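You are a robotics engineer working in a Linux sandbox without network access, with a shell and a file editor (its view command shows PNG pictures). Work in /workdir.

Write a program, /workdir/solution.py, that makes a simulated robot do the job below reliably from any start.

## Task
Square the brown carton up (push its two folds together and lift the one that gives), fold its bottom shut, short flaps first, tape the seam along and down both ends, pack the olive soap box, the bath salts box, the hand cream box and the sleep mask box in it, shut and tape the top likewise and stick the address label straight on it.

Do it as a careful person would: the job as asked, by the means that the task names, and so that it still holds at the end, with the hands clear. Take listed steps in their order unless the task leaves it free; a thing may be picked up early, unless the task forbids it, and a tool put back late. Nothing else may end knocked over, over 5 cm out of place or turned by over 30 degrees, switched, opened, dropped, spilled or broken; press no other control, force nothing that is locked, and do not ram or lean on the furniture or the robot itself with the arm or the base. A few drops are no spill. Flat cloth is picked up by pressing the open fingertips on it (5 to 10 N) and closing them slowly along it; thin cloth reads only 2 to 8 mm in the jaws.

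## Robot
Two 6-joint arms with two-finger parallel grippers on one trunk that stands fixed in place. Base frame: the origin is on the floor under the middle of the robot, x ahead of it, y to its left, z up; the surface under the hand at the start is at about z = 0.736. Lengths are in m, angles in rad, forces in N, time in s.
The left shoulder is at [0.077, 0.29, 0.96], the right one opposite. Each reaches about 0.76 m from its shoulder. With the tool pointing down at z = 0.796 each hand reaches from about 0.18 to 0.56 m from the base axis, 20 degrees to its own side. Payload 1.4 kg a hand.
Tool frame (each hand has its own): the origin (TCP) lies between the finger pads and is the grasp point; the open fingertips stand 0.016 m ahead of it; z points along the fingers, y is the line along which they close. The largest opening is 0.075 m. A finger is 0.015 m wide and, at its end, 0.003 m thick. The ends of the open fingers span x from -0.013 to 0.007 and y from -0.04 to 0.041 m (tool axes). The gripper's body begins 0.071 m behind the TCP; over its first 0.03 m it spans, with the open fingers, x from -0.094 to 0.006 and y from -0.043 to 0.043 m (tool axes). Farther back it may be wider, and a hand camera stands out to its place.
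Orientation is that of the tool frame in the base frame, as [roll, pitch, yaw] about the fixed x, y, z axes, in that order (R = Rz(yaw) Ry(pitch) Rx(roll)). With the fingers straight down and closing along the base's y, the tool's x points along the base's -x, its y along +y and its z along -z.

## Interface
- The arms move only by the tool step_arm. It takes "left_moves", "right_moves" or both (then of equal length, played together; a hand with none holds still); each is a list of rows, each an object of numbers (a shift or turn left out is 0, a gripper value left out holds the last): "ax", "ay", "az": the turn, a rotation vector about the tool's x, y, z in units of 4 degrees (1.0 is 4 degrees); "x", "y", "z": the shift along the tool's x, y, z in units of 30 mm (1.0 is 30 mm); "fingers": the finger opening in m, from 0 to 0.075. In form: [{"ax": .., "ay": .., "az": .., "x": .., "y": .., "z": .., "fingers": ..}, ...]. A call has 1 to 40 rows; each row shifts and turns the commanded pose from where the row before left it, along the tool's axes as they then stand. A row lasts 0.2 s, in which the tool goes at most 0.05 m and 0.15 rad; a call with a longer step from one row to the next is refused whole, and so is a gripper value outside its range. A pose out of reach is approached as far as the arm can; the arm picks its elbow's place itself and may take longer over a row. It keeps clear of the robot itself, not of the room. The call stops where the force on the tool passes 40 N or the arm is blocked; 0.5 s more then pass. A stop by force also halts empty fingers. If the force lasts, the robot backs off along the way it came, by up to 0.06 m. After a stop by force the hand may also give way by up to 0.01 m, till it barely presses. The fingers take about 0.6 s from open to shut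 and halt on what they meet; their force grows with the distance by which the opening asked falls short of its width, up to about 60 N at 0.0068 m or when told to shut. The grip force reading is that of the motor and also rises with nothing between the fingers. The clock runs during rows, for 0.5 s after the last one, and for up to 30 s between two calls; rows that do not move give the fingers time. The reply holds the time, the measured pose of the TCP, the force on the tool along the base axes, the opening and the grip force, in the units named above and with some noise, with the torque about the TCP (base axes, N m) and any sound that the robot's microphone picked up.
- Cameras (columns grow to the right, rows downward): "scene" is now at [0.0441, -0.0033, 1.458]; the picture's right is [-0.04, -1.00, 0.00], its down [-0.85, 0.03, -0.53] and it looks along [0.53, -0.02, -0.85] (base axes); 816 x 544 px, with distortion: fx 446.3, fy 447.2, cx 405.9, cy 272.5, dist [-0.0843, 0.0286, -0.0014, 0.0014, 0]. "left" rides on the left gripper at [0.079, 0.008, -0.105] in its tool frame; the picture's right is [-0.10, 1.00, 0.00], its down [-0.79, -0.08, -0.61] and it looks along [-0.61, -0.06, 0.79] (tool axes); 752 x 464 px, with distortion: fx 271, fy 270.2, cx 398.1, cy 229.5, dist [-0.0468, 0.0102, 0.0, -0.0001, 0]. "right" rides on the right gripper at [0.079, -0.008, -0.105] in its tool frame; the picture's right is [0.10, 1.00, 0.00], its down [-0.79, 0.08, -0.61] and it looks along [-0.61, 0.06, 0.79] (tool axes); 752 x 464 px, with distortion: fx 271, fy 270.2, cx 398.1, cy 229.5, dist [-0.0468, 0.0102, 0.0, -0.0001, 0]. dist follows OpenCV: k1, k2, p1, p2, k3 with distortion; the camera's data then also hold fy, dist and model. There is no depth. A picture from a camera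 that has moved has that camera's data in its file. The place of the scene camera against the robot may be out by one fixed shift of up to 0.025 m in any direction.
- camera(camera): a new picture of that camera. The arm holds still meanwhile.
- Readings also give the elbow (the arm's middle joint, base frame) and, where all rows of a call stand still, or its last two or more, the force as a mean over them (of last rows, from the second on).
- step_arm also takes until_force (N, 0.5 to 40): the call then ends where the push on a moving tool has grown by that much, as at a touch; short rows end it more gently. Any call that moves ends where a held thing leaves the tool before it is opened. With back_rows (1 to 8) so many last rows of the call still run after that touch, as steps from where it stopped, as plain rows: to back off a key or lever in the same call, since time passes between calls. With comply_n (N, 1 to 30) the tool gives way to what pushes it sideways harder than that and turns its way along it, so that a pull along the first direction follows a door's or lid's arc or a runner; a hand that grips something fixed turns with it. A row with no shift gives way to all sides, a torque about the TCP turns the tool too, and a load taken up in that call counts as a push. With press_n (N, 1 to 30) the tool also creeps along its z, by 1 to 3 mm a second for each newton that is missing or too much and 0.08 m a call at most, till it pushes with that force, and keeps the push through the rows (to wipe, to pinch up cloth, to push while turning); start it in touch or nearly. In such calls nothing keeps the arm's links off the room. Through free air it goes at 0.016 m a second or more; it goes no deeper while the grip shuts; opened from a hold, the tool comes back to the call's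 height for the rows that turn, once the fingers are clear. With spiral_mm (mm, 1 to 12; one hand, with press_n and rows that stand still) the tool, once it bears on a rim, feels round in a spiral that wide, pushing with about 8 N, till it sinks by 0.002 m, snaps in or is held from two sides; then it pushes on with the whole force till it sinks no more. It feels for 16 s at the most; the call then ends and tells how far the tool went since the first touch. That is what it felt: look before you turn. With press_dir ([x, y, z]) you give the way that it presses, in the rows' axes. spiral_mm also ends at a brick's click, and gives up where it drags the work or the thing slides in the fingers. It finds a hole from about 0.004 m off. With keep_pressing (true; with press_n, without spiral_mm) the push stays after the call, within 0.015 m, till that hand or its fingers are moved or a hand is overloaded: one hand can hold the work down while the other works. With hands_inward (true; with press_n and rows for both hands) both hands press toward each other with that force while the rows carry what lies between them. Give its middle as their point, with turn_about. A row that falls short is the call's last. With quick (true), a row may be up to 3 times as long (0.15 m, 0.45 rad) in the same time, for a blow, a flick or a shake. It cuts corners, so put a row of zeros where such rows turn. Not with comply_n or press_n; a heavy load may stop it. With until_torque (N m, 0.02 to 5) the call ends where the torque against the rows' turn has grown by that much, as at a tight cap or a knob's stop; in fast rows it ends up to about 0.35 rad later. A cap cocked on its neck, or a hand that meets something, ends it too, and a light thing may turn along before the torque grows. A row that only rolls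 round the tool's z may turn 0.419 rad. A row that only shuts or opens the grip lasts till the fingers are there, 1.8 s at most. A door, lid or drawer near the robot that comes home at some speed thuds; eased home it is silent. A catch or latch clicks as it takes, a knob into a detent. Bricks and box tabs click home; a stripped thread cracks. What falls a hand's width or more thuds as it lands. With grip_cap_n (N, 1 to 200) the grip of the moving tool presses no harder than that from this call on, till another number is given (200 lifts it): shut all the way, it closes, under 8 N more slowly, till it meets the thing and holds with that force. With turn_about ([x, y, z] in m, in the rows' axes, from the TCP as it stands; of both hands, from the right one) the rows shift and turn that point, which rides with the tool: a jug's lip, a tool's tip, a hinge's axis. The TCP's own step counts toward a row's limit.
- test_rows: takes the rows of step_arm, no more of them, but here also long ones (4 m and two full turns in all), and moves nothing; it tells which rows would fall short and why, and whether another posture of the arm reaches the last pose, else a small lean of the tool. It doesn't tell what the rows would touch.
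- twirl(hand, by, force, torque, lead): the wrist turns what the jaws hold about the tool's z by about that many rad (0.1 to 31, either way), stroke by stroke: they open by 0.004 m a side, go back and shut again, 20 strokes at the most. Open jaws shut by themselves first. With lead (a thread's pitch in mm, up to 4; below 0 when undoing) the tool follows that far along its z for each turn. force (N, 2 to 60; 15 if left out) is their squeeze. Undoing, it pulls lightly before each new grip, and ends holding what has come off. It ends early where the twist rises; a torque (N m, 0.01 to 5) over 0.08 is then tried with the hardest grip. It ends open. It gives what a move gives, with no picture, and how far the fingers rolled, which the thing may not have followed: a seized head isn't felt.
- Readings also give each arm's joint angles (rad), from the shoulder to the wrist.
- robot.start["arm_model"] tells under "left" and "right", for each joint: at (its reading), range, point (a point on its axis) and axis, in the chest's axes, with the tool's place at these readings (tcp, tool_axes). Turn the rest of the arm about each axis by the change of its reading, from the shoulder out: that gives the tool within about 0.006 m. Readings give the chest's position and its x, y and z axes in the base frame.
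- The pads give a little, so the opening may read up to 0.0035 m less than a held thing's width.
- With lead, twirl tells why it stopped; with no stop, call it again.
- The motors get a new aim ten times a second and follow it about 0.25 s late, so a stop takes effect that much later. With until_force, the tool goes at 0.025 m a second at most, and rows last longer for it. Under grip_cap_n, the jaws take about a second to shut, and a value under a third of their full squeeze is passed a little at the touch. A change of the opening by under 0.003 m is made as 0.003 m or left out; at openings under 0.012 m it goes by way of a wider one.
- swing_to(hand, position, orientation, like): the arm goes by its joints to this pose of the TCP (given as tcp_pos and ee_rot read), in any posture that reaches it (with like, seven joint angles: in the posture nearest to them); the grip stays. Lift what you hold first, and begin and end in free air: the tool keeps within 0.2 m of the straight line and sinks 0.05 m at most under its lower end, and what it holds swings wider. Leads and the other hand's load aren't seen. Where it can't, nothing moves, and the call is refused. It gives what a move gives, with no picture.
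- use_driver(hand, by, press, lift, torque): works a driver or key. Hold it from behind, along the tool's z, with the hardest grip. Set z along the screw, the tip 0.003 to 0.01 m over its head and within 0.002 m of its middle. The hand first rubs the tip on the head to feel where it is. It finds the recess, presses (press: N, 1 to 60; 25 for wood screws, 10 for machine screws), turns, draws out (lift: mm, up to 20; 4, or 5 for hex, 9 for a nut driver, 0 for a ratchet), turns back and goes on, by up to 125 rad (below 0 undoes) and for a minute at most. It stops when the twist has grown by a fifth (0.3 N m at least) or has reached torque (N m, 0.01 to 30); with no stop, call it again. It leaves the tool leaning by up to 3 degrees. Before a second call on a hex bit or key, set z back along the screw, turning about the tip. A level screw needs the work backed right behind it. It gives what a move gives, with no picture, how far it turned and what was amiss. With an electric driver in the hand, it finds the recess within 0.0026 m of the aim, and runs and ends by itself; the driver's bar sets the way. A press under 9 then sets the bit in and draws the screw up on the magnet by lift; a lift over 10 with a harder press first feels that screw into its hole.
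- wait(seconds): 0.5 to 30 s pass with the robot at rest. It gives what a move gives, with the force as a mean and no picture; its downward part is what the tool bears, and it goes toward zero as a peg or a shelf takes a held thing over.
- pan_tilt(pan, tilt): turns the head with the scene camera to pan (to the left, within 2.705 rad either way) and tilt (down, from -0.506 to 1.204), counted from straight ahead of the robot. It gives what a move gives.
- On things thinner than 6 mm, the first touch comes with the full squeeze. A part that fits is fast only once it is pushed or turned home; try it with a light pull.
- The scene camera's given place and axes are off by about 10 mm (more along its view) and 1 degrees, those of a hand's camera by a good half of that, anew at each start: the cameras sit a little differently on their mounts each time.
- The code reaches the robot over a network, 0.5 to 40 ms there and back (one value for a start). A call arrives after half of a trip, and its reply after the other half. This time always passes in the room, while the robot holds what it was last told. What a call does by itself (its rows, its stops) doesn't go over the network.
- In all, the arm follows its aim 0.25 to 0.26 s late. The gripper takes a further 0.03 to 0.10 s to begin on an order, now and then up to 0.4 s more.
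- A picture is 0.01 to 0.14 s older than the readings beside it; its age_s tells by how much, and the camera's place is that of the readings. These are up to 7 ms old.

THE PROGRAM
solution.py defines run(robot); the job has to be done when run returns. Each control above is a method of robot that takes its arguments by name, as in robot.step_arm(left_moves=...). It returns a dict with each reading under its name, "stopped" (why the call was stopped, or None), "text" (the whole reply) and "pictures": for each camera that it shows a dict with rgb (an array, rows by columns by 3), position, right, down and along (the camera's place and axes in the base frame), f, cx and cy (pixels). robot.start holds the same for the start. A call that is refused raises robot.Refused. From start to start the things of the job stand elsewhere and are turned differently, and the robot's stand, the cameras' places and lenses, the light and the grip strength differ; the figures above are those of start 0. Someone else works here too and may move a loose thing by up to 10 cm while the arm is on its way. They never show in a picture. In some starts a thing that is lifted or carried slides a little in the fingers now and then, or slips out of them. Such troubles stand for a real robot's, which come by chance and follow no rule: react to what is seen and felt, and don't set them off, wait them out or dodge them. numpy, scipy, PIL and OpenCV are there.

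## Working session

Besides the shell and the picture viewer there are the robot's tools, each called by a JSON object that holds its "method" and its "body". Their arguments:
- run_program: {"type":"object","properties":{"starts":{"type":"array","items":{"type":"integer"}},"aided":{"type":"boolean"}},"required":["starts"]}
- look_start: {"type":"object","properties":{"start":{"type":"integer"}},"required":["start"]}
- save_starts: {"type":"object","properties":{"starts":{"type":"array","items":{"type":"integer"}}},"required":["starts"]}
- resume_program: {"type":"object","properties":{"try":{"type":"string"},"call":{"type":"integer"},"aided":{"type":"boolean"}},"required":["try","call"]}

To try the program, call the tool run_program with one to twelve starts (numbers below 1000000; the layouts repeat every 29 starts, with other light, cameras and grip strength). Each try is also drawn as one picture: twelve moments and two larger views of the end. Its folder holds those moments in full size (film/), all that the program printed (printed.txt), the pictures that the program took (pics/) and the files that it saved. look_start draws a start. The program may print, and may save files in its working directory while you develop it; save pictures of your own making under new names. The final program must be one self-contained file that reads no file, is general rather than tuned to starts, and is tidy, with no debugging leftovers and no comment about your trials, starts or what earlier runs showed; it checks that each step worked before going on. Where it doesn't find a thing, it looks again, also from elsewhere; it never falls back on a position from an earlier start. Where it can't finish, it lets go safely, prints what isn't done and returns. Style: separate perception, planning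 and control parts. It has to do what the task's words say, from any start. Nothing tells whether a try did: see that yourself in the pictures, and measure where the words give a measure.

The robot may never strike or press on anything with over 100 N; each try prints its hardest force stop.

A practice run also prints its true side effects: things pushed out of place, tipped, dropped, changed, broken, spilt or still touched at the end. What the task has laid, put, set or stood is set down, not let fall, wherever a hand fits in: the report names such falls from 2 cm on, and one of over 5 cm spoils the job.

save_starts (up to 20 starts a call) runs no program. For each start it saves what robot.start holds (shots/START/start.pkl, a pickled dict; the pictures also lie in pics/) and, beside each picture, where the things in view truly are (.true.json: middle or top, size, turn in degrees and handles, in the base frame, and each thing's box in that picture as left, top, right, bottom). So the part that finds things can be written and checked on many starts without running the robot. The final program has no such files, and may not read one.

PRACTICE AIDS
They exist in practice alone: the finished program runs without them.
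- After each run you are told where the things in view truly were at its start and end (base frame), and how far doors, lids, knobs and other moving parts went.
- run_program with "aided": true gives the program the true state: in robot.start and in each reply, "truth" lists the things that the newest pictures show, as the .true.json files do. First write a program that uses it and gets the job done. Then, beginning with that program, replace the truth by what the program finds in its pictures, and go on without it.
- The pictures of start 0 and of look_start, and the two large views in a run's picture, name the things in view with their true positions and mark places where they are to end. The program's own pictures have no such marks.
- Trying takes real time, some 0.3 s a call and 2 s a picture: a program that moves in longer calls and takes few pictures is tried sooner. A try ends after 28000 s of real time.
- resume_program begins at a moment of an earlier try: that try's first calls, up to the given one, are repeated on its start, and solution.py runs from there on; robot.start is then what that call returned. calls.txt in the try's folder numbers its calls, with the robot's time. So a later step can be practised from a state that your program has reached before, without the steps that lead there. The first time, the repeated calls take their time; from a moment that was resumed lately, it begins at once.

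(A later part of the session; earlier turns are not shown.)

{"method": "run_program", "body": {"starts": [48,49,50,51,52,53,54,55,56,57,44,46], "aided": true}}

```text
start 48: the program ran to its end; ended at 1353 s after 774 calls; force stops 0; side effects: none; picture: runs/089_start48/film.png
truly, at the start (base frame, m): brown carton middle [0.496, -0.153, 0.743], turned -82.0 degrees; olive soap box middle [0.31, -0.01, 0.755], turned -136.0 degrees; brown carton inside top [0.452, -0.159, 0.825], turned -82.0 degrees; bath salts box middle [0.325, 0.211, 0.76], turned -165.0 degrees; hand cream box middle [0.438, 0.073, 0.755], turned 118.0 degrees; sleep mask box middle [0.469, 0.191, 0.754], turned 78.0 degrees; address label middle [0.565, 0.083, 0.817], turned -95.0 degrees; brown carton left bottom flap middle [0.406, -0.135, 0.75], turned to 0.0 degrees (shut 90.0, open 0.0); twine spool middle [0.414, 0.305, 0.782], turned -90.0 degrees; brown carton front bottom flap middle [0.406, -0.166, 0.743], turned to 0.0 degrees (shut 90.0, open 0.0); brown carton left wall middle [0.492, -0.123, 0.75], turned to 2.0 degrees (shut 90.0, open 0.0); brown carton back bottom flap middle [0.429, -0.324, 0.753], turned to 0.0 degrees (shut 90.0, open 0.0); brown carton back wall middle [0.519, -0.311, 0.753], turned to 178.0 degrees (shut 90.0, open 0.0); brown carton left top flap middle [0.579, -0.11, 0.75], turned to 0.0 degrees (shut 90.0, open 0.0); brown carton front top flap middle [0.587, -0.139, 0.743], turned to 0.0 degrees (shut 90.0, open 0.0); brown carton back top flap middle [0.61, -0.298, 0.753], turned to 0.0 degrees (shut 90.0, open 0.0)
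truly, at the end (base frame, m): brown carton middle [0.482, -0.122, 0.794], turned -59.0 degrees; address label middle [0.381, -0.179, 0.846], turned -150.0 degrees; red tape gun middle [0.464, -0.539, 0.77], turned 0.0 degrees; brown carton right top flap middle [0.45, -0.226, 0.841], turned to 89.9 degrees (shut 90.0, open 0.0); brown carton right wall middle [0.471, -0.261, 0.794], turned to 89.3 degrees (shut 90.0, open 0.0); brown carton back top flap middle [0.378, -0.188, 0.844], turned to 90.2 degrees (shut 90.0, open 0.0); note pad middle [0.407, -0.765, 0.747], turned -98.0 degrees; brown carton back wall middle [0.343, -0.209, 0.794], turned to 90.7 degrees (shut 90.0, open 0.0); brown carton front top flap middle [0.448, -0.143, 0.844], turned to 90.2 degrees (shut 90.0, open 0.0)
truly, parts that move: brown carton left bottom flap turns from 90 (shut) to 0 (open) degrees: 0 at the start, -38 to 122.9 on the way, 89.7 at the end; brown carton front bottom flap turns from 90 (shut) to 0 (open) degrees: 0 at the start, -4 to 90.3 on the way, 90 at the end; brown carton left wall turns from 90 (shut) to 0 (open) degrees: 2 at the start, 2 to 129.7 on the way, 89.3 at the end; brown carton back bottom flap turns from 90 (shut) to 0 (open) degrees: 0 at the start, -1.4 to 90.3 on the way, 90 at the end; brown carton back wall turns from 90 (shut) to 0 (open) degrees: 178 at the start, 50.3 to 178 on the way, 90.7 at the end; brown carton left top flap turns from 90 (shut) to 0 (open) degrees: 0 at the start, -1.9 to 130.4 on the way, 89.9 at the end; brown carton front top flap turns from 90 (shut) to 0 (open) degrees: 0 at the start, -1.5 to 90.3 on the way, 90.2 at the end; brown carton back top flap turns from 90 (shut) to 0 (open) degrees: 0 at the start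, -3.5 to 90.3 on the way, 90.2 at the end
Trouble with shutting and taping the bottom: the left hand has slipped or is caught.
Trouble with shutting and taping the bottom: the work has moved out of reach.

start 49: the program ran to its end; ended at 1282 s after 733 calls; force stops 0; side effects: none; picture: runs/089_start49/film.png
truly, at the start (base frame, m): brown carton middle [0.466, -0.139, 0.736], turned -92.0 degrees; olive soap box middle [0.479, 0.021, 0.749], turned 20.0 degrees; brown carton inside top [0.421, -0.137, 0.818], turned -92.0 degrees; bath salts box middle [0.316, 0.156, 0.754], turned -100.0 degrees; hand cream box middle [0.355, 0.241, 0.749], turned -4.0 degrees; sleep mask box middle [0.496, 0.174, 0.747], turned -123.0 degrees; address label middle [0.588, 0.067, 0.809], turned -92.0 degrees; brown carton left bottom flap middle [0.379, -0.106, 0.743], turned to 0.0 degrees (shut 90.0, open 0.0); brown carton front bottom flap middle [0.374, -0.136, 0.736], turned to 0.0 degrees (shut 90.0, open 0.0); twine spool middle [0.461, 0.322, 0.781], turned -92.0 degrees; brown carton left wall middle [0.467, -0.109, 0.743], turned to 2.0 degrees (shut 90.0, open 0.0); brown carton back bottom flap middle [0.369, -0.295, 0.745], turned to 0.0 degrees (shut 90.0, open 0.0); label feeder middle [0.614, 0.066, 0.772], turned -92.0 degrees; brown carton left top flap middle [0.554, -0.112, 0.743], turned to 0.0 degrees (shut 90.0, open 0.0); brown carton back wall middle [0.46, -0.299, 0.745], turned to 178.0 degrees (shut 90.0, open 0.0); brown carton front top flap middle [0.557, -0.142, 0.736], turned to 0.0 degrees (shut 90.0, open 0.0)
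truly, at the end (base frame, m): brown carton middle [0.494, -0.125, 0.787], turned -62.0 degrees; address label middle [0.392, -0.177, 0.839], turned -151.0 degrees; red tape gun middle [0.472, -0.527, 0.763], turned 2.0 degrees; brown carton right top flap middle [0.456, -0.227, 0.833], turned to 89.9 degrees (shut 90.0, open 0.0); brown carton right wall middle [0.475, -0.263, 0.787], turned to 89.3 degrees (shut 90.0, open 0.0); note pad middle [0.415, -0.747, 0.74], turned -100.0 degrees; brown carton back top flap middle [0.386, -0.185, 0.837], turned to 90.2 degrees (shut 90.0, open 0.0); brown carton back wall middle [0.35, -0.204, 0.787], turned to 90.7 degrees (shut 90.0, open 0.0); brown carton front top flap middle [0.458, -0.144, 0.837], turned to 90.2 degrees (shut 90.0, open 0.0)
truly, parts that move: brown carton left bottom flap turns from 90 (shut) to 0 (open) degrees: 0 at the start, -42.8 to 127.7 on the way, 89.7 at the end; brown carton front bottom flap turns from 90 (shut) to 0 (open) degrees: 0 at the start, -3.6 to 90.3 on the way, 90 at the end; brown carton left wall turns from 90 (shut) to 0 (open) degrees: 2 at the start, 2 to 133.4 on the way, 89.3 at the end; brown carton back bottom flap turns from 90 (shut) to 0 (open) degrees: 0 at the start, -1.6 to 90.3 on the way, 90 at the end; brown carton left top flap turns from 90 (shut) to 0 (open) degrees: 0 at the start, -1.1 to 122 on the way, 89.9 at the end; brown carton back wall turns from 90 (shut) to 0 (open) degrees: 178 at the start, 46.6 to 178 on the way, 90.7 at the end; brown carton front top flap turns from 90 (shut) to 0 (open) degrees: 0 at the start, -1.7 to 90.3 on the way, 90.2 at the end; brown carton back top flap turns from 90 (shut) to 0 (open) degrees: 0 at the start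, -3 to 90.3 on the way, 90.2 at the end
/workdir/dev/dev.py:65: UserWarning: Optimal rotation is not uniquely or poorly defined for the given sets of vectors.
  R=Rotation.align_vectors(B-B.mean(0),A-A.mean(0))[0].as_matrix();P=(B.mean(0)-R@A.mean(0),R)

start 50: the program ran to its end; ended at 1320 s after 732 calls; force stops 0; side effects: none; picture: runs/089_start50/film.png
truly, at the start (base frame, m): olive soap box middle [0.58, 0.342, 0.748], turned 14.0 degrees; brown carton inside top [0.494, -0.031, 0.816], turned -110.0 degrees; bath salts box middle [0.526, 0.207, 0.753], turned -145.0 degrees; hand cream box middle [0.39, 0.181, 0.748], turned -176.0 degrees; sleep mask box middle [0.374, 0.308, 0.745], turned -165.0 degrees; address label middle [0.639, 0.233, 0.807], turned -103.0 degrees; brown carton back bottom flap middle [0.395, -0.165, 0.744], turned to 0.0 degrees (shut 90.0, open 0.0); brown carton front bottom flap middle [0.45, -0.015, 0.734], turned to 0.0 degrees (shut 90.0, open 0.0); brown carton right bottom flap middle [0.388, -0.195, 0.737], turned to -0.0 degrees (shut 90.0, open 0.0); brown carton left bottom flap middle [0.464, 0.012, 0.741], turned to 0.0 degrees (shut 90.0, open 0.0); brown carton back wall middle [0.481, -0.197, 0.744], turned to 178.0 degrees (shut 90.0, open 0.0); twine spool middle [0.443, 0.446, 0.774], turned -85.0 degrees; brown carton left wall middle [0.546, -0.018, 0.741], turned to 2.0 degrees (shut 90.0, open 0.0); brown carton back top flap middle [0.567, -0.228, 0.744], turned to 0.0 degrees (shut 90.0, open 0.0); brown carton front top flap middle [0.621, -0.078, 0.734], turned to 0.0 degrees (shut 90.0, open 0.0); brown carton left top flap middle [0.628, -0.048, 0.741], turned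 to 0.0 degrees (shut 90.0, open 0.0)
truly, at the end (base frame, m): brown carton middle [0.534, -0.103, 0.785], turned -91.0 degrees; olive soap box middle [0.505, -0.053, 0.755], turned -87.0 degrees; brown carton inside top [0.452, -0.102, 0.74], turned -91.0 degrees; bath salts box middle [0.502, -0.148, 0.76], turned -89.0 degrees; hand cream box middle [0.428, -0.053, 0.755], turned -91.0 degrees; sleep mask box middle [0.429, -0.147, 0.753], turned -90.0 degrees; address label middle [0.639, 0.233, 0.807], turned -103.0 degrees; brown carton right top flap middle [0.451, -0.215, 0.872], turned to -0.1 degrees (shut 90.0, open 0.0); brown carton back top flap middle [0.371, -0.103, 0.876], turned to 1.1 degrees (shut 90.0, open 0.0); brown carton left top flap middle [0.453, 0.01, 0.872], turned to -1.0 degrees (shut 90.0, open 0.0); brown carton front top flap middle [0.534, -0.103, 0.876], turned to -0.7 degrees (shut 90.0, open 0.0); brown carton right wall middle [0.451, -0.215, 0.785], turned to 89.5 degrees (shut 90.0, open 0.0); brown carton back wall middle [0.37, -0.103, 0.785], turned to 90.5 degrees (shut 90.0, open 0.0); brown carton right bottom flap middle [0.451, -0.174, 0.738], turned to 89.8 degrees (shut 90.0, open 0.0); brown carton left wall middle [0.453, 0.009, 0.785], turned to 89.5 degrees (shut 90.0, open 0.0); brown carton front bottom flap middle [0.493, -0.103, 0.734], turned to 90.1 degrees (shut 90.0, open 0.0)
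truly, parts that move: brown carton back bottom flap turns from 90 (shut) to 0 (open) degrees: 0 at the start, -1.4 to 90.3 on the way, 90.1 at the end; brown carton front bottom flap turns from 90 (shut) to 0 (open) degrees: 0 at the start, -3.4 to 90.3 on the way, 90.1 at the end; brown carton right bottom flap turns from 90 (shut) to 0 (open) degrees: -0 at the start, -5.5 to 128 on the way, 89.8 at the end; brown carton left bottom flap turns from 90 (shut) to 0 (open) degrees: 0 at the start, -41.4 to 129.8 on the way, 89.8 at the end; brown carton back wall turns from 90 (shut) to 0 (open) degrees: 178 at the start, 46.3 to 178 on the way, 90.5 at the end; brown carton left wall turns from 90 (shut) to 0 (open) degrees: 2 at the start, 2 to 133.7 on the way, 89.5 at the end; brown carton back top flap turns from 90 (shut) to 0 (open) degrees: 0 at the start, -0.7 to 2.8 on the way, 1.1 at the end; brown carton front top flap turns from 90 (shut) to 0 (open) degrees: 0 at the start, -1 to 1.9 on the way, -0.7 at the end
Trouble with shutting and taping the bottom: the tape does not hold all the way.
Trouble with turning the carton over: it does not stand on its bottom.
Trouble with shutting and taping the top: the arms have no room for it.
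Trouble with shutting and taping the top: the arms have no room for it.
Trouble with shutting and taping the top: the left hand has missed its grip.
Trouble with shutting and taping the top: the left hand has missed its grip.

start 51: the program ran to its end; ended at 1496 s after 844 calls; force stops 0; side effects: none; picture: runs/089_start51/film.png
truly, at the start (base frame, m): brown carton middle [0.45, -0.094, 0.739], turned -75.0 degrees; olive soap box middle [0.315, 0.116, 0.753], turned 32.0 degrees; brown carton inside top [0.407, -0.105, 0.821], turned -75.0 degrees; bath salts box middle [0.292, 0.351, 0.759], turned -117.0 degrees; hand cream box middle [0.513, 0.104, 0.753], turned -115.0 degrees; sleep mask box middle [0.419, 0.294, 0.751], turned -97.0 degrees; address label middle [0.609, 0.174, 0.812], turned -98.0 degrees; brown carton left bottom flap middle [0.358, -0.087, 0.746], turned to 0.0 degrees (shut 90.0, open 0.0); brown carton front bottom flap middle [0.361, -0.117, 0.739], turned to 0.0 degrees (shut 90.0, open 0.0); brown carton left wall middle [0.442, -0.065, 0.746], turned to 2.0 degrees (shut 90.0, open 0.0); brown carton back bottom flap middle [0.402, -0.272, 0.749], turned to 0.0 degrees (shut 90.0, open 0.0); twine spool middle [0.409, 0.414, 0.779], turned -87.0 degrees; brown carton left top flap middle [0.527, -0.042, 0.746], turned to 0.0 degrees (shut 90.0, open 0.0); brown carton back wall middle [0.491, -0.248, 0.749], turned to 178.0 degrees (shut 90.0, open 0.0); brown carton front top flap middle [0.538, -0.07, 0.739], turned to 0.0 degrees (shut 90.0, open 0.0); brown carton back top flap middle [0.579, -0.225, 0.749], turned to 0.0 degrees (shut 90.0, open 0.0)
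truly, at the end (base frame, m): brown carton middle [0.478, -0.144, 0.79], turned -61.0 degrees; address label middle [0.372, -0.197, 0.842], turned -152.0 degrees; brown carton right top flap middle [0.44, -0.247, 0.836], turned to 89.9 degrees (shut 90.0, open 0.0); note pad middle [0.449, -0.655, 0.743], turned -95.0 degrees; brown carton right wall middle [0.46, -0.282, 0.79], turned to 89.3 degrees (shut 90.0, open 0.0); brown carton back top flap middle [0.371, -0.205, 0.84], turned to 90.2 degrees (shut 90.0, open 0.0); red tape gun middle [0.548, -0.405, 0.766], turned 2.0 degrees; brown carton back wall middle [0.335, -0.224, 0.79], turned to 90.7 degrees (shut 90.0, open 0.0); brown carton front top flap middle [0.442, -0.164, 0.84], turned to 90.2 degrees (shut 90.0, open 0.0); brown carton left top flap middle [0.373, -0.122, 0.836], turned to 89.9 degrees (shut 90.0, open 0.0); toilet roll middle [0.679, -0.654, 0.787], turned -57.0 degrees
truly, parts that move: brown carton left bottom flap turns from 90 (shut) to 0 (open) degrees: 0 at the start, -41.6 to 133.2 on the way, 89.7 at the end; brown carton front bottom flap turns from 90 (shut) to 0 (open) degrees: 0 at the start, -3.3 to 90.3 on the way, 90 at the end; brown carton left wall turns from 90 (shut) to 0 (open) degrees: 2 at the start, 2 to 135 on the way, 89.3 at the end; brown carton back bottom flap turns from 90 (shut) to 0 (open) degrees: 0 at the start, -1.4 to 90.3 on the way, 90 at the end; brown carton left top flap turns from 90 (shut) to 0 (open) degrees: 0 at the start, -2 to 133.3 on the way, 89.9 at the end; brown carton back wall turns from 90 (shut) to 0 (open) degrees: 178 at the start, 45 to 178 on the way, 90.7 at the end; brown carton front top flap turns from 90 (shut) to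 0 (open) degrees: 0 at the start, -2.1 to 90.3 on the way, 90.2 at the end; brown carton back top flap turns from 90 (shut) to 0 (open) degrees: 0 at the start, -2.9 to 90.3 on the way, 90.2 at the end
Trouble with shutting and taping the top: the right hand has slipped or is caught.
Trouble with shutting and taping the top: the arms have no room for it.
Trouble with shutting and taping the top: the arms have no room for it.

start 52: the program ran to its end; ended at 1273 s after 686 calls; force stops 0; side effects: none; picture: runs/089_start52/film.png
truly, at the start (base frame, m): brown carton middle [0.419, -0.157, 0.746], turned -96.0 degrees; olive soap box middle [0.578, 0.234, 0.76], turned -174.0 degrees; brown carton inside top [0.374, -0.152, 0.828], turned -96.0 degrees; bath salts box middle [0.369, 0.178, 0.765], turned -139.0 degrees; hand cream box middle [0.48, 0.078, 0.76], turned -77.0 degrees; sleep mask box middle [0.472, 0.208, 0.758], turned -81.0 degrees; address label middle [0.614, 0.079, 0.819], turned -89.0 degrees; brown carton left bottom flap middle [0.335, -0.117, 0.753], turned to 0.0 degrees (shut 90.0, open 0.0); brown carton front bottom flap middle [0.328, -0.147, 0.746], turned to 0.0 degrees (shut 90.0, open 0.0); brown carton left wall middle [0.422, -0.127, 0.753], turned to 2.0 degrees (shut 90.0, open 0.0); brown carton back bottom flap middle [0.31, -0.306, 0.756], turned to 0.0 degrees (shut 90.0, open 0.0); brown carton left top flap middle [0.509, -0.137, 0.753], turned to 0.0 degrees (shut 90.0, open 0.0); brown carton back wall middle [0.401, -0.316, 0.756], turned to 178.0 degrees (shut 90.0, open 0.0); brown carton front top flap middle [0.509, -0.167, 0.746], turned to 0.0 degrees (shut 90.0, open 0.0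); twine spool middle [0.484, 0.337, 0.788], turned -92.0 degrees; brown carton back top flap middle [0.492, -0.326, 0.756], turned to 0.0 degrees (shut 90.0, open 0.0)
truly, at the end (base frame, m): brown carton middle [0.49, -0.098, 0.797], turned -55.0 degrees; address label middle [0.388, -0.167, 0.849], turned -146.0 degrees; red tape gun middle [0.536, -0.461, 0.773], turned -6.0 degrees; note pad middle [0.431, -0.731, 0.75], turned -100.0 degrees; brown carton right top flap middle [0.464, -0.204, 0.843], turned to 90.0 degrees (shut 90.0, open 0.0); brown carton back top flap middle [0.39, -0.169, 0.847], turned to 90.2 degrees (shut 90.0, open 0.0); brown carton right wall middle [0.487, -0.237, 0.797], turned to 89.5 degrees (shut 90.0, open 0.0); brown carton back wall middle [0.356, -0.192, 0.797], turned to 90.5 degrees (shut 90.0, open 0.0)
truly, parts that move: brown carton left bottom flap turns from 90 (shut) to 0 (open) degrees: 0 at the start, -40.9 to 132.8 on the way, 89.7 at the end; brown carton front bottom flap turns from 90 (shut) to 0 (open) degrees: 0 at the start, -3 to 90.3 on the way, 90 at the end; brown carton left wall turns from 90 (shut) to 0 (open) degrees: 2 at the start, 2 to 131.5 on the way, 89.5 at the end; brown carton back bottom flap turns from 90 (shut) to 0 (open) degrees: 0 at the start, -2.4 to 90.3 on the way, 90 at the end; brown carton left top flap turns from 90 (shut) to 0 (open) degrees: 0 at the start, -6.8 to 128.9 on the way, 90 at the end; brown carton back wall turns from 90 (shut) to 0 (open) degrees: 178 at the start, 48.5 to 178 on the way, 90.5 at the end; brown carton front top flap turns from 90 (shut) to 0 (open) degrees: 0 at the start, -0.7 to 90.3 on the way, 90.2 at the end; brown carton back top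 flap turns from 90 (shut) to 0 (open) degrees: 0 at the start, -3.9 to 90.3 on the way, 90.2 at the end

start 53: the program ran to its end; ended at 1296 s after 723 calls; force stops 0; side effects: none; picture: runs/089_start53/film.png
truly, at the start (base frame, m): brown carton middle [0.478, -0.053, 0.74], turned -90.0 degrees; olive soap box middle [0.36, 0.19, 0.752], turned -108.0 degrees; brown carton inside top [0.433, -0.053, 0.821], turned -90.0 degrees; bath salts box middle [0.41, 0.337, 0.757], turned -178.0 degrees; hand cream box middle [0.483, 0.135, 0.752], turned -180.0 degrees; sleep mask box middle [0.51, 0.289, 0.75], turned -109.0 degrees; address label middle [0.593, 0.156, 0.813], turned -90.0 degrees; brown carton left bottom flap middle [0.39, -0.023, 0.746], turned to 0.0 degrees (shut 90.0, open 0.0); brown carton front bottom flap middle [0.386, -0.053, 0.74], turned to 0.0 degrees (shut 90.0, open 0.0); brown carton back bottom flap middle [0.386, -0.213, 0.749], turned to 0.0 degrees (shut 90.0, open 0.0); brown carton left wall middle [0.478, -0.023, 0.746], turned to 2.0 degrees (shut 90.0, open 0.0); brown carton right bottom flap middle [0.39, -0.243, 0.743], turned to -0.0 degrees (shut 90.0, open 0.0); twine spool middle [0.459, 0.407, 0.784], turned -90.0 degrees; brown carton back wall middle [0.477, -0.213, 0.749], turned to 178.0 degrees (shut 90.0, open 0.0); brown carton left top flap middle [0.565, -0.024, 0.746], turned to 0.0 degrees (shut 90.0, open 0.0); brown carton front top flap middle [0.569, -0.054, 0.74], turned to 0.0 degrees (shut 90.0, open 0.0)
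truly, at the end (base frame, m): brown carton middle [0.48, -0.114, 0.79], turned -57.0 degrees; address label middle [0.374, -0.178, 0.843], turned -152.0 degrees; red tape gun middle [0.5, -0.438, 0.767], turned 6.0 degrees; note pad middle [0.446, -0.663, 0.744], turned -98.0 degrees; brown carton right top flap middle [0.45, -0.22, 0.837], turned to 90.0 degrees (shut 90.0, open 0.0); brown carton right wall middle [0.472, -0.254, 0.79], turned to 89.2 degrees (shut 90.0, open 0.0); brown carton back top flap middle [0.377, -0.183, 0.841], turned to 90.2 degrees (shut 90.0, open 0.0); brown carton back wall middle [0.343, -0.205, 0.79], turned to 90.8 degrees (shut 90.0, open 0.0); brown carton front top flap middle [0.445, -0.136, 0.841], turned to 90.2 degrees (shut 90.0, open 0.0); toilet roll middle [0.676, -0.674, 0.786], turned -60.0 degrees; brown carton left top flap middle [0.373, -0.099, 0.837], turned to 90.0 degrees (shut 90.0, open 0.0)
truly, parts that move: brown carton left bottom flap turns from 90 (shut) to 0 (open) degrees: 0 at the start, -40.3 to 132.7 on the way, 89.7 at the end; brown carton front bottom flap turns from 90 (shut) to 0 (open) degrees: 0 at the start, -3.4 to 90.3 on the way, 90 at the end; brown carton back bottom flap turns from 90 (shut) to 0 (open) degrees: 0 at the start, -1.4 to 90.3 on the way, 90 at the end; brown carton left wall turns from 90 (shut) to 0 (open) degrees: 2 at the start, 2 to 134.5 on the way, 89.2 at the end; brown carton right bottom flap turns from 90 (shut) to 0 (open) degrees: -0 at the start, -5.6 to 132.8 on the way, 89.7 at the end; brown carton back wall turns from 90 (shut) to 0 (open) degrees: 178 at the start, 45.5 to 178 on the way, 90.8 at the end; brown carton left top flap turns from 90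 (shut) to 0 (open) degrees: 0 at the start, -2.6 to 130.3 on the way, 90 at the end; brown carton front top flap turns from 90 (shut) to 0 (open) degrees: 0 at the start, -0.6 to 90.3 on the way, 90.2 at the end

start 54: the program ran to its end; ended at 566 s after 355 calls; force stops 0; side effects: none; picture: runs/089_start54/film.png
truly, at the start (base frame, m): brown carton middle [0.487, -0.22, 0.74], turned -94.0 degrees; olive soap box middle [0.563, 0.197, 0.753], turned 105.0 degrees; brown carton inside top [0.443, -0.217, 0.822], turned -94.0 degrees; bath salts box middle [0.373, 0.178, 0.757], turned 139.0 degrees; hand cream box middle [0.371, -0.016, 0.753], turned 111.0 degrees; sleep mask box middle [0.491, 0.033, 0.751], turned -90.0 degrees; address label middle [0.591, 0.002, 0.814], turned -100.0 degrees; brown carton left bottom flap middle [0.402, -0.184, 0.747], turned to 0.0 degrees (shut 90.0, open 0.0); twine spool middle [0.478, 0.276, 0.783], turned -93.0 degrees; brown carton front bottom flap middle [0.396, -0.214, 0.74], turned to 0.0 degrees (shut 90.0, open 0.0); brown carton left wall middle [0.489, -0.19, 0.747], turned to 2.0 degrees (shut 90.0, open 0.0); brown carton back bottom flap middle [0.386, -0.374, 0.75], turned to 0.0 degrees (shut 90.0, open 0.0); label feeder middle [0.617, -0.002, 0.776], turned -100.0 degrees; brown carton left top flap middle [0.576, -0.195, 0.747], turned to 0.0 degrees (shut 90.0, open 0.0); brown carton back wall middle [0.477, -0.379, 0.75], turned to 178.0 degrees (shut 90.0, open 0.0); brown carton front top flap middle [0.578, -0.226, 0.74], turned to 0.0 degrees (shut 90.0, open 0.0)
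truly, at the end (base frame, m): brown carton middle [0.352, -0.212, 0.87], turned -55.0 degrees; brown carton inside top [0.419, -0.165, 0.915], turned -55.0 degrees; bath salts box middle [0.373, 0.178, 0.757], turned 139.0 degrees; hand cream box middle [0.378, 0.284, 0.753], turned -121.0 degrees; sleep mask box middle [0.491, 0.033, 0.751], turned -90.0 degrees; address label middle [0.591, 0.002, 0.814], turned -100.0 degrees; brown carton right bottom flap middle [0.463, -0.224, 0.917], turned to 90.0 degrees (shut 90.0, open 0.0); brown carton right wall middle [0.485, -0.258, 0.87], turned to 87.9 degrees (shut 90.0, open 0.0); brown carton front bottom flap middle [0.385, -0.188, 0.921], turned to 90.3 degrees (shut 90.0, open 0.0); red tape gun middle [0.572, -0.601, 0.768], turned 36.0 degrees; brown carton right top flap middle [0.485, -0.258, 0.783], turned to 0.3 degrees (shut 90.0, open 0.0); brown carton front top flap middle [0.353, -0.212, 0.779], turned to 0.7 degrees (shut 90.0, open 0.0); brown carton back bottom flap middle [0.456, -0.146, 0.921], turned to 90.3 degrees (shut 90.0, open 0.0); note pad middle [0.405, -0.791, 0.745], turned -101.0 degrees; brown carton left bottom flap middle [0.378, -0.11, 0.917], turned to 90.0 degrees (shut 90.0, open 0.0)
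truly, parts that move: brown carton left bottom flap turns from 90 (shut) to 0 (open) degrees: 0 at the start, -41.6 to 130.4 on the way, 90 at the end; brown carton front bottom flap turns from 90 (shut) to 0 (open) degrees: 0 at the start, -2.7 to 90.3 on the way, 90.3 at the end; brown carton left wall turns from 90 (shut) to 0 (open) degrees: 2 at the start, 2 to 129.9 on the way, 87.9 at the end; brown carton back bottom flap turns from 90 (shut) to 0 (open) degrees: 0 at the start, -1.6 to 90.3 on the way, 90.3 at the end; brown carton left top flap turns from 90 (shut) to 0 (open) degrees: 0 at the start, -0.5 to 0 on the way, -0.4 at the end; brown carton back wall turns from 90 (shut) to 0 (open) degrees: 178 at the start, 50.1 to 178 on the way, 92.1 at the end; brown carton front top flap turns from 90 (shut) to 0 (open) degrees: 0 at the start, -0.2 to 1.6 on the way, 0.7 at the end; brown carton back top flap turns from 90 (shut) to 0 (open) degrees: 0 at the start, 0 to 4.7 on the way, 0.6 at the end
Trouble with shutting and taping the bottom: an arm was stopped: stopped in row 35 (right hand): the held thing left the tool; the
Trouble with shutting and taping the bottom: the arms have no room for it.
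Trouble with shutting and taping the bottom: the arms have no room for it.
Trouble with shutting and taping the bottom: the arms have no room for it.

start 55: the program ran to its end; ended at 1370 s after 806 calls; force stops 0; side effects: bath salts box was let fall 2 cm into its place; picture: runs/089_start55/film.png
truly, at the start (base frame, m): brown carton middle [0.463, -0.106, 0.735], turned -90.0 degrees; olive soap box middle [0.316, 0.056, 0.748], turned -87.0 degrees; brown carton inside top [0.419, -0.106, 0.817], turned -90.0 degrees; bath salts box middle [0.342, 0.287, 0.753], turned 131.0 degrees; hand cream box middle [0.391, 0.167, 0.748], turned -179.0 degrees; sleep mask box middle [0.483, 0.236, 0.746], turned 81.0 degrees; address label middle [0.589, 0.086, 0.808], turned -99.0 degrees; brown carton left bottom flap middle [0.376, -0.076, 0.742], turned to 0.0 degrees (shut 90.0, open 0.0); brown carton front bottom flap middle [0.372, -0.106, 0.735], turned to 0.0 degrees (shut 90.0, open 0.0); twine spool middle [0.429, 0.353, 0.777], turned -88.0 degrees; brown carton left wall middle [0.463, -0.076, 0.742], turned to 2.0 degrees (shut 90.0, open 0.0); brown carton back bottom flap middle [0.372, -0.266, 0.745], turned to 0.0 degrees (shut 90.0, open 0.0); brown carton back wall middle [0.464, -0.266, 0.745], turned to 178.0 degrees (shut 90.0, open 0.0); brown carton left top flap middle [0.551, -0.076, 0.742], turned to 0.0 degrees (shut 90.0, open 0.0); brown carton front top flap middle [0.555, -0.106, 0.735], turned to 0.0 degrees (shut 90.0, open 0.0); brown carton back top flap middle [0.555, -0.266, 0.745], turned to 0.0 degrees (shut 90.0, open 0.0)
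truly, at the end (base frame, m): brown carton middle [0.499, -0.113, 0.786], turned -56.0 degrees; address label middle [0.404, -0.174, 0.838], turned -145.0 degrees; red tape gun middle [0.574, -0.525, 0.762], turned -11.0 degrees; note pad middle [0.456, -0.717, 0.739], turned -96.0 degrees; brown carton right top flap middle [0.47, -0.218, 0.832], turned to 89.9 degrees (shut 90.0, open 0.0); brown carton back top flap middle [0.397, -0.182, 0.836], turned to 90.2 degrees (shut 90.0, open 0.0); brown carton right wall middle [0.493, -0.252, 0.786], turned to 89.2 degrees (shut 90.0, open 0.0); brown carton back wall middle [0.364, -0.205, 0.786], turned to 90.8 degrees (shut 90.0, open 0.0)
truly, parts that move: brown carton left bottom flap turns from 90 (shut) to 0 (open) degrees: 0 at the start, -39 to 133.3 on the way, 89.7 at the end; brown carton front bottom flap turns from 90 (shut) to 0 (open) degrees: 0 at the start, -3.3 to 90.3 on the way, 90 at the end; brown carton left wall turns from 90 (shut) to 0 (open) degrees: 2 at the start, 2 to 131.9 on the way, 89.2 at the end; brown carton back bottom flap turns from 90 (shut) to 0 (open) degrees: 0 at the start, -1.4 to 90.3 on the way, 90 at the end; brown carton back wall turns from 90 (shut) to 0 (open) degrees: 178 at the start, 48.1 to 178 on the way, 90.8 at the end; brown carton left top flap turns from 90 (shut) to 0 (open) degrees: 0 at the start, -2.2 to 100.6 on the way, 89.9 at the end; brown carton front top flap turns from 90 (shut) to 0 (open) degrees: 0 at the start, -2.4 to 90.3 on the way, 90.2 at the end; brown carton back top flap turns from 90 (shut) to 0 (open) degrees: 0 at the start, -4 to 90.3 on the way, 90.2 at the end
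Trouble with packing the olive soap box: an arm was stopped: stopped in row 6 (right hand): the held thing left the tool; the comm
Trouble with shutting and taping the top: the right hand has slipped or is caught.

start 56: the program ran to its end; ended at 1053 s after 597 calls; force stops 0; side effects: none; picture: runs/089_start56/film.png
truly, at the start (base frame, m): brown carton middle [0.491, -0.218, 0.735], turned -114.0 degrees; olive soap box middle [0.293, 0.009, 0.75], turned -36.0 degrees; brown carton inside top [0.45, -0.2, 0.817], turned -114.0 degrees; bath salts box middle [0.297, 0.198, 0.755], turned 178.0 degrees; hand cream box middle [0.438, 0.024, 0.75], turned -84.0 degrees; sleep mask box middle [0.428, 0.132, 0.747], turned 9.0 degrees; address label middle [0.547, 0.047, 0.809], turned -119.0 degrees; twine spool middle [0.396, 0.257, 0.779], turned -91.0 degrees; brown carton back bottom flap middle [0.343, -0.328, 0.745], turned to 0.0 degrees (shut 90.0, open 0.0); brown carton front bottom flap middle [0.407, -0.181, 0.735], turned to 0.0 degrees (shut 90.0, open 0.0); brown carton left bottom flap middle [0.422, -0.155, 0.742], turned to 0.0 degrees (shut 90.0, open 0.0); brown carton right bottom flap middle [0.335, -0.357, 0.738], turned to -0.0 degrees (shut 90.0, open 0.0); brown carton back wall middle [0.427, -0.364, 0.745], turned to 178.0 degrees (shut 90.0, open 0.0); brown carton left wall middle [0.503, -0.19, 0.742], turned to 2.0 degrees (shut 90.0, open 0.0); label feeder middle [0.57, 0.035, 0.771], turned -119.0 degrees; brown carton back top flap middle [0.511, -0.401, 0.745], turned to 0.0 degrees (shut 90.0, open 0.0)
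truly, at the end (base frame, m): brown carton middle [0.452, -0.25, 0.786], turned -98.0 degrees; olive soap box middle [0.424, -0.204, 0.757], turned 83.0 degrees; bath salts box middle [0.416, -0.295, 0.762], turned 84.0 degrees; hand cream box middle [0.393, -0.018, 0.75], turned -14.0 degrees; sleep mask box middle [0.428, 0.132, 0.747], turned 9.0 degrees; address label middle [0.547, 0.047, 0.809], turned -119.0 degrees; brown carton right top flap middle [0.355, -0.349, 0.873], turned to 0.7 degrees (shut 90.0, open 0.0); brown carton right wall middle [0.354, -0.35, 0.786], turned to 89.1 degrees (shut 90.0, open 0.0); red tape gun middle [0.468, -0.586, 0.762], turned 40.0 degrees; brown carton front top flap middle [0.451, -0.249, 0.877], turned to 0.7 degrees (shut 90.0, open 0.0); brown carton back top flap middle [0.29, -0.229, 0.877], turned to 0.6 degrees (shut 90.0, open 0.0); brown carton back wall middle [0.289, -0.229, 0.786], turned to 90.9 degrees (shut 90.0, open 0.0); brown carton back bottom flap middle [0.329, -0.234, 0.735], turned to 90.2 degrees (shut 90.0, open 0.0); brown carton left top flap middle [0.386, -0.128, 0.873], turned to -0.7 degrees (shut 90.0, open 0.0); note pad middle [0.361, -0.812, 0.739], turned -99.0 degrees; twine spool middle [0.396, 0.257, 0.779], turned -91.0 degrees
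truly, parts that move: brown carton back bottom flap turns from 90 (shut) to 0 (open) degrees: 0 at the start, -5.4 to 90.3 on the way, 90.2 at the end; brown carton front bottom flap turns from 90 (shut) to 0 (open) degrees: 0 at the start, -3.4 to 90.3 on the way, 90.2 at the end; brown carton left bottom flap turns from 90 (shut) to 0 (open) degrees: 0 at the start, -41.8 to 128.2 on the way, 89.9 at the end; brown carton right bottom flap turns from 90 (shut) to 0 (open) degrees: -0 at the start, -6 to 127.4 on the way, 89.9 at the end; brown carton back wall turns from 90 (shut) to 0 (open) degrees: 178 at the start, 48.3 to 178 on the way, 90.9 at the end; brown carton left wall turns from 90 (shut) to 0 (open) degrees: 2 at the start, 2 to 131.7 on the way, 89.1 at the end; brown carton back top flap turns from 90 (shut) to 0 (open) degrees: 0 at the start, 0 to 0.9 on the way, 0.6 at the end; brown carton left top flap turns from 90 (shut) to 0 (open) degrees: 0 at the start, -0.8 to 0 on the way, -0.7 at the end
Trouble with packing the olive soap box: an arm was stopped: out of reach.
Trouble with packing the hand cream box: an arm was stopped: stopped in row 1 (left hand): the held thing left the tool; the comma
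Trouble with packing the hand cream box: the hand cream box is not to be seen.
Trouble with packing the hand cream box: the hand cream box is not to be seen.
Trouble with packing the hand cream box: the hand cream box is not to be seen.

start 57: the program ran to its end; ended at 1380 s after 792 calls; force stops 0; side effects: none; picture: runs/089_start57/film.png
truly, at the start (base frame, m): brown carton middle [0.471, -0.213, 0.744], turned -80.0 degrees; olive soap box middle [0.5, 0.076, 0.758], turned 79.0 degrees; brown carton inside top [0.427, -0.22, 0.826], turned -80.0 degrees; bath salts box middle [0.37, -0.016, 0.763], turned -117.0 degrees; hand cream box middle [0.474, -0.027, 0.758], turned 146.0 degrees; sleep mask box middle [0.72, 0.098, 0.756], turned 148.0 degrees; address label middle [0.595, -0.009, 0.818], turned -97.0 degrees; brown carton left bottom flap middle [0.379, -0.198, 0.751], turned to 0.0 degrees (shut 90.0, open 0.0); brown carton front bottom flap middle [0.381, -0.228, 0.744], turned to 0.0 degrees (shut 90.0, open 0.0); brown carton left wall middle [0.466, -0.183, 0.751], turned to 2.0 degrees (shut 90.0, open 0.0); twine spool middle [0.508, 0.288, 0.789], turned -95.0 degrees; brown carton back bottom flap middle [0.407, -0.386, 0.754], turned to 0.0 degrees (shut 90.0, open 0.0); brown carton back wall middle [0.497, -0.37, 0.754], turned to 178.0 degrees (shut 90.0, open 0.0); brown carton left top flap middle [0.552, -0.168, 0.751], turned to 0.0 degrees (shut 90.0, open 0.0); brown carton front top flap middle [0.561, -0.198, 0.744], turned to 0.0 degrees (shut 90.0, open 0.0); brown carton back top flap middle [0.588, -0.355, 0.754], turned to 0.0 degrees (shut 90.0, open 0.0)
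truly, at the end (base frame, m): brown carton middle [0.482, -0.213, 0.795], turned -83.0 degrees; address label middle [0.363, -0.23, 0.847], turned -174.0 degrees; brown carton right top flap middle [0.41, -0.296, 0.842], turned to 90.0 degrees (shut 90.0, open 0.0); brown carton right wall middle [0.416, -0.336, 0.795], turned to 89.0 degrees (shut 90.0, open 0.0); red tape gun middle [0.508, -0.561, 0.771], turned 12.0 degrees; brown carton back top flap middle [0.361, -0.232, 0.845], turned to 90.2 degrees (shut 90.0, open 0.0); brown carton front top flap middle [0.442, -0.218, 0.845], turned to 90.2 degrees (shut 90.0, open 0.0); brown carton back wall middle [0.32, -0.237, 0.795], turned to 91.0 degrees (shut 90.0, open 0.0); note pad middle [0.414, -0.778, 0.748], turned -103.0 degrees; brown carton left top flap middle [0.392, -0.154, 0.842], turned to 89.9 degrees (shut 90.0, open 0.0)
truly, parts that move: brown carton left bottom flap turns from 90 (shut) to 0 (open) degrees: 0 at the start, -40.2 to 132.4 on the way, 89.7 at the end; brown carton front bottom flap turns from 90 (shut) to 0 (open) degrees: 0 at the start, -2.9 to 90.3 on the way, 90 at the end; brown carton left wall turns from 90 (shut) to 0 (open) degrees: 2 at the start, 2 to 135 on the way, 89 at the end; brown carton back bottom flap turns from 90 (shut) to 0 (open) degrees: 0 at the start, -1.8 to 90.3 on the way, 90 at the end; brown carton back wall turns from 90 (shut) to 0 (open) degrees: 178 at the start, 45 to 178 on the way, 91 at the end; brown carton left top flap turns from 90 (shut) to 0 (open) degrees: 0 at the start, -5.3 to 123.6 on the way, 89.9 at the end; brown carton front top flap turns from 90 (shut) to 0 (open) degrees: 0 at the start, -2.9 to 90.3 on the way,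 90.2 at the end; brown carton back top flap turns from 90 (shut) to 0 (open) degrees: 0 at the start, -2.7 to 90.3 on the way, 90.2 at the end
Trouble with packing the sleep mask box: the right hand has missed its grip.

start 44: the program ran to its end; ended at 1369 s after 777 calls; force stops 0; side effects: none; picture: runs/089_start44/film.png
truly, at the start (base frame, m): brown carton middle [0.513, -0.222, 0.75], turned -98.0 degrees; olive soap box middle [0.433, 0.023, 0.763], turned 86.0 degrees; brown carton inside top [0.468, -0.216, 0.832], turned -98.0 degrees; bath salts box middle [0.5, 0.029, 0.767], turned 91.0 degrees; hand cream box middle [0.571, -0.023, 0.763], turned -62.0 degrees; sleep mask box middle [0.455, 0.141, 0.761], turned -6.0 degrees; address label middle [0.7, 0.039, 0.824], turned -73.0 degrees; brown carton left bottom flap middle [0.43, -0.181, 0.757], turned to 0.0 degrees (shut 90.0, open 0.0); brown carton front bottom flap middle [0.422, -0.21, 0.75], turned to 0.0 degrees (shut 90.0, open 0.0); brown carton left wall middle [0.517, -0.192, 0.757], turned to 2.0 degrees (shut 90.0, open 0.0); twine spool middle [0.573, 0.284, 0.79], turned -94.0 degrees; brown carton back bottom flap middle [0.401, -0.369, 0.76], turned to 0.0 degrees (shut 90.0, open 0.0); brown carton right bottom flap middle [0.401, -0.399, 0.753], turned to -0.0 degrees (shut 90.0, open 0.0); brown carton back wall middle [0.491, -0.381, 0.76], turned to 178.0 degrees (shut 90.0, open 0.0); brown carton left top flap middle [0.603, -0.204, 0.757], turned to 0.0 degrees (shut 90.0, open 0.0); brown carton front top flap middle [0.603, -0.234, 0.75], turned to 0.0 degrees (shut 90.0, open 0.0)
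truly, at the end (base frame, m): brown carton middle [0.553, -0.147, 0.801], turned -63.0 degrees; address label middle [0.455, -0.202, 0.854], turned -149.0 degrees; red tape gun middle [0.532, -0.577, 0.777], turned -1.0 degrees; brown carton right top flap middle [0.513, -0.249, 0.848], turned to 89.9 degrees (shut 90.0, open 0.0); brown carton back top flap middle [0.445, -0.205, 0.851], turned to 90.2 degrees (shut 90.0, open 0.0); brown carton back wall middle [0.408, -0.224, 0.801], turned to 90.9 degrees (shut 90.0, open 0.0); brown carton right wall middle [0.532, -0.285, 0.801], turned to 89.1 degrees (shut 90.0, open 0.0); note pad middle [0.495, -0.783, 0.755], turned -102.0 degrees; brown carton front top flap middle [0.517, -0.166, 0.851], turned to 90.2 degrees (shut 90.0, open 0.0); brown carton left top flap middle [0.448, -0.122, 0.848], turned to 89.9 degrees (shut 90.0, open 0.0)
truly, parts that move: brown carton left bottom flap turns from 90 (shut) to 0 (open) degrees: 0 at the start, -44.4 to 125.5 on the way, 89.7 at the end; brown carton front bottom flap turns from 90 (shut) to 0 (open) degrees: 0 at the start, -2.1 to 90.3 on the way, 90 at the end; brown carton left wall turns from 90 (shut) to 0 (open) degrees: 2 at the start, 2 to 132.2 on the way, 89.1 at the end; brown carton back bottom flap turns from 90 (shut) to 0 (open) degrees: 0 at the start, -1.6 to 90.3 on the way, 90 at the end; brown carton right bottom flap turns from 90 (shut) to 0 (open) degrees: -0 at the start, -5.5 to 130.1 on the way, 89.7 at the end; brown carton back wall turns from 90 (shut) to 0 (open) degrees: 178 at the start, 47.8 to 178 on the way, 90.9 at the end; brown carton left top flap turns from 90 (shut) to 0 (open) degrees: 0 at the start, -0.9 to 119.7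 on the way, 89.9 at the end; brown carton front top flap turns from 90 (shut) to 0 (open) degrees: 0 at the start, -1.4 to 90.3 on the way, 90.2 at the end
Trouble with shutting and taping the bottom: the tape gun in the hand is not to be seen.
Trouble with sticking the label on: the right hand has slipped or is caught.

start 46: the program ran to its end; ended at 1536 s after 897 calls; force stops 0; side effects: none; picture: runs/089_start46/film.png
truly, at the start (base frame, m): brown carton middle [0.454, -0.267, 0.741], turned -73.0 degrees; olive soap box middle [0.283, -0.107, 0.754], turned -57.0 degrees; brown carton inside top [0.411, -0.279, 0.822], turned -73.0 degrees; bath salts box middle [0.316, 0.075, 0.759], turned 162.0 degrees; hand cream box middle [0.431, -0.016, 0.754], turned -12.0 degrees; sleep mask box middle [0.479, 0.111, 0.752], turned -64.0 degrees; address label middle [0.566, -0.054, 0.814], turned -105.0 degrees; twine spool middle [0.44, 0.216, 0.784], turned -97.0 degrees; brown carton left bottom flap middle [0.361, -0.263, 0.747], turned to 0.0 degrees (shut 90.0, open 0.0); brown carton front bottom flap middle [0.366, -0.293, 0.741], turned to 0.0 degrees (shut 90.0, open 0.0); brown carton left wall middle [0.445, -0.238, 0.747], turned to 2.0 degrees (shut 90.0, open 0.0); brown carton back bottom flap middle [0.412, -0.446, 0.75], turned to 0.0 degrees (shut 90.0, open 0.0); brown carton back wall middle [0.5, -0.42, 0.75], turned to 178.0 degrees (shut 90.0, open 0.0); brown carton left top flap middle [0.529, -0.213, 0.747], turned to 0.0 degrees (shut 90.0, open 0.0); brown carton front top flap middle [0.541, -0.24, 0.741], turned to 0.0 degrees (shut 90.0, open 0.0); brown carton back top flap middle [0.587,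 -0.394, 0.75], turned to 0.0 degrees (shut 90.0, open 0.0)
truly, at the end (base frame, m): brown carton middle [0.491, -0.244, 0.791], turned -81.0 degrees; address label middle [0.376, -0.261, 0.844], turned -174.0 degrees; brown carton right top flap middle [0.421, -0.328, 0.838], turned to 90.0 degrees (shut 90.0, open 0.0); brown carton right wall middle [0.427, -0.368, 0.791], turned to 89.3 degrees (shut 90.0, open 0.0); red tape gun middle [0.446, -0.619, 0.768], turned 4.0 degrees; brown carton back top flap middle [0.37, -0.264, 0.842], turned to 90.3 degrees (shut 90.0, open 0.0); brown carton back wall middle [0.329, -0.271, 0.791], turned to 90.7 degrees (shut 90.0, open 0.0); brown carton front top flap middle [0.451, -0.25, 0.842], turned to 90.2 degrees (shut 90.0, open 0.0); brown carton left top flap middle [0.4, -0.187, 0.838], turned to 90.0 degrees (shut 90.0, open 0.0); twine spool middle [0.44, 0.216, 0.784], turned -97.0 degrees; note pad middle [0.306, -0.846, 0.745], turned -105.0 degrees; brown carton left wall middle [0.393, -0.147, 0.791], turned to 89.3 degrees (shut 90.0, open 0.0)
truly, parts that move: brown carton left bottom flap turns from 90 (shut) to 0 (open) degrees: 0 at the start, -46.4 to 133.4 on the way, 89.7 at the end; brown carton front bottom flap turns from 90 (shut) to 0 (open) degrees: 0 at the start, -3.6 to 90.3 on the way, 90 at the end; brown carton left wall turns from 90 (shut) to 0 (open) degrees: 2 at the start, 2 to 133.7 on the way, 89.3 at the end; brown carton back bottom flap turns from 90 (shut) to 0 (open) degrees: 0 at the start, -1.5 to 90.3 on the way, 90 at the end; brown carton back wall turns from 90 (shut) to 0 (open) degrees: 178 at the start, 46.3 to 178 on the way, 90.7 at the end; brown carton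 left top flap turns from 90 (shut) to 0 (open) degrees: 0 at the start, -1.1 to 130 on the way, 90 at the end; brown carton front top flap turns from 90 (shut) to 0 (open) degrees: 0 at the start, -0.3 to 90.3 on the way, 90.2 at the end; brown carton back top flap turns from 90 (shut) to 0 (open) degrees: 0 at the start, -3.4 to 90.3 on the way, 90.3 at the end
Trouble with turning the carton over: the right hand has slipped or is caught.
Trouble with packing the olive soap box: an arm was stopped: stopped in row 8 (left hand): the held thing left the tool; the comma
Trouble with packing the olive soap box: the right hand has met something.
Trouble with packing the olive soap box: the right hand has met something.
```

```bash
cd /workdir
for s in 50 54 56; do echo == $s; grep -v "heard\|^==" runs/089_start$s/log.txt | cut -c1-170 | tail -22; done
```

```text
== 50
#535 find carton d[2 0 -1] r[0 0 0] th91 up[2 -1 2 12] lo[89 90 89 90] ERR d[-1 0 -3] r[0 -1 0] th1 up[2 -1 2 11] lo[0 0 0 0] ag0.85
> #535 move_box (0.39 -0.02 -17) 
> #557 pack (-0.05 -0.03 0) 
> #584 move_box (0.38 -0.01 -3) 
> #605 pack (0.05 -0.02 180) 1 put_box:589 r.work, 1 put_box:590 r.work
> #631 shift_open (0.41 -0.12 -91) 
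#636 carton d[0 0 3] r[1 1 0] th91 up[4 1 -1 18] lo[89 90 89 90] ERR d[-1 1 1] r[2 0 0] th0 up[3 1 0 16] lo[-1 0 -1 0] ag0.75
#645 find carton d[8 -2 -1] r[0 0 -2] th91 up[4 1 2 20] lo[89 90 89 90] ERR d[0 0 0] r[0 0 -1] th0 up[2 1 0 19] lo[0 0 0 0] ag0.85
> #645 tuck (0.44 -0.12 -99) -16 tuck:254 arms, -15 tuck:255 arms
Trouble with shutting and taping the top: the arms have no room for it.
#648 find carton d[0 0 -1] r[0 0 0] th91 up[3 1 1 20] lo[89 90 89 90] ERR d[0 0 -1] r[0 0 -1] th0 up[2 1 0 18] lo[0 0 0 0] ag0.86
> #654 shift_open (0.43 -0.11 -97) -17 tuck:254 arms, -16 tuck:255 arms
#669 find carton d[-1 5 -1] r[0 0 -2] th91 up[3 1 1 17] lo[89 90 89 90] ERR d[0 -1 -1] r[0 0 -1] th0 up[2 1 2 16] lo[0 0 0 0] ag0.84
> #669 tuck (0.41 -0.13 -92) -14 tuck:255 arms, -14 tuck:254 arms
Trouble with shutting and taping the top: the arms have no room for it.
#672 find carton d[0 0 0] r[0 0 0] th91 up[3 1 1 17] lo[89 90 89 90] ERR d[-1 -1 -1] r[0 0 -1] th1 up[2 1 2 16] lo[0 0 0 0] ag0.84
> #678 shift_open (0.43 -0.11 -97) -6 tuck:255 arms, -5 tuck:254 arms
Trouble with shutting and taping the top: the left hand has missed its grip.
> #699 shift_open (0.45 -0.10 -82) 
#713 find carton d[2 -17 -1] r[0 0 -2] th91 up[1 -1 0 15] lo[89 90 89 90] ERR d[-1 -1 -2] r[0 0 -1] th1 up[0 -1 0 16] lo[0 0 0 0] ag0.81
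> #713 tuck (0.44 -0.10 -85) -6 tuck:255 arms, -5 tuck:254 arms
Trouble with shutting and taping the top: the left hand has missed its grip.
== 54
> #54 move_gun (0.37 -0.61 27) 
> #71 open_up (0.49 -0.28 -94) 
> #102 move_box (0.38 0.28 59) 
> #125 stand_up (0.38 -0.12 -83) 
  #135 stopped in row 2 (left hand): the held thing left the tool; the commanded pose is now the measured one
> #167 tuck (0.38 -0.11 -84) 
> #189 fold (0.43 -0.17 -55) 
> #228 tape (0.42 -0.17 -55) 
#233 gun d[-3 -3 0] r[0 0 0] ERR d[-7 -3 0] r[0 0 -1]
Trouble with shutting and taping the bottom: an arm was stopped: stopped in row 35 (right hand): the held thing left the tool; the commanded pose is now the measured one.
#291 find carton d[-1 -1 0] r[0 0 1] th88 up[76 92 61 89] lo[0 0 0 0] ERR d[-1 -1 -4] r[-1 0 0] th1 up[-14 2 -29 -1] lo[-1 0 0 0] ag0.77
> #309 move_gun (0.46 -0.59 41) -37 take_gun:362 r.reach, -35 take_gun:365 r.reach
Trouble with shutting and taping the bottom: the arms have no room for it.
#312 find carton d[0 0 0] r[0 0 0] th88 up[77 93 62 89] lo[0 0 0 0] ERR d[-1 -1 -4] r[-1 0 0] th0 up[-13 3 -29 -1] lo[-1 0 0 0] ag0.76
> #330 move_gun (0.46 -0.59 41) -36 take_gun:362 r.reach, -34 take_gun:365 r.reach
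Trouble with shutting and taping the bottom: the arms have no room for it.
#333 find carton d[0 0 0] r[0 0 0] th88 up[78 93 63 89] lo[0 0 0 0] ERR d[-1 -1 -4] r[0 0 0] th0 up[-13 3 -28 -1] lo[-1 0 0 0] ag0.76
> #351 move_gun (0.46 -0.58 39) -35 take_gun:362 r.reach, -33 take_gun:365 r.reach
Trouble with shutting and taping the bottom: the arms have no room for it.
== 56
#249 gun d[-5 -2 0] r[0 0 -2] ERR d[-6 -2 0] r[0 0 -2]
#259 gun_grip d[0 0 0] r[0 -1 0] ERR d[4 -2 -6] r[0 -3 0]
tape shares [1.0, 1.0, 1.0]
> #312 lay_down (0.43 -0.18 -98) 
> #332 set_upright (0.36 -0.24 -98) 
> #352 pack (-0.05 0.04 0) 
  #362 right hand out of reach, approached as far as the arm can: row 3 (row 3: the arm would meet the robot's body; short by 0.006 m and 0.0 rad)
Trouble with packing the olive soap box: an arm was stopped: out of reach.
> #390 pack (-0.04 0.04 0) 
> #414 draw_box (0.27 0.15 -3) 
> #433 move_box (0.39 -0.02 -17) 
> #454 pack (0.05 0.05 180) 
> #481 move_box (0.39 -0.02 -17) 
  #494 stopped in row 1 (left hand): the held thing left the tool; the commanded pose is now the measured one
  #495 stopped (left hand): the held thing left the tool; the commanded pose is now the measured one
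Trouble with packing the hand cream box: an arm was stopped: stopped in row 1 (left hand): the held thing left the tool; the commanded pose is now the measured one.
#531 find box d[213 264 1] r[0 0 -69] FAILED
Trouble with packing the hand cream box: the hand cream box is not to be seen.
#562 find box d[213 264 1] r[0 0 -69] FAILED
Trouble with packing the hand cream box: the hand cream box is not to be seen.
#593 find box d[213 264 1] r[0 0 -69] FAILED
Trouble with packing the hand cream box: the hand cream box is not to be seen.
```

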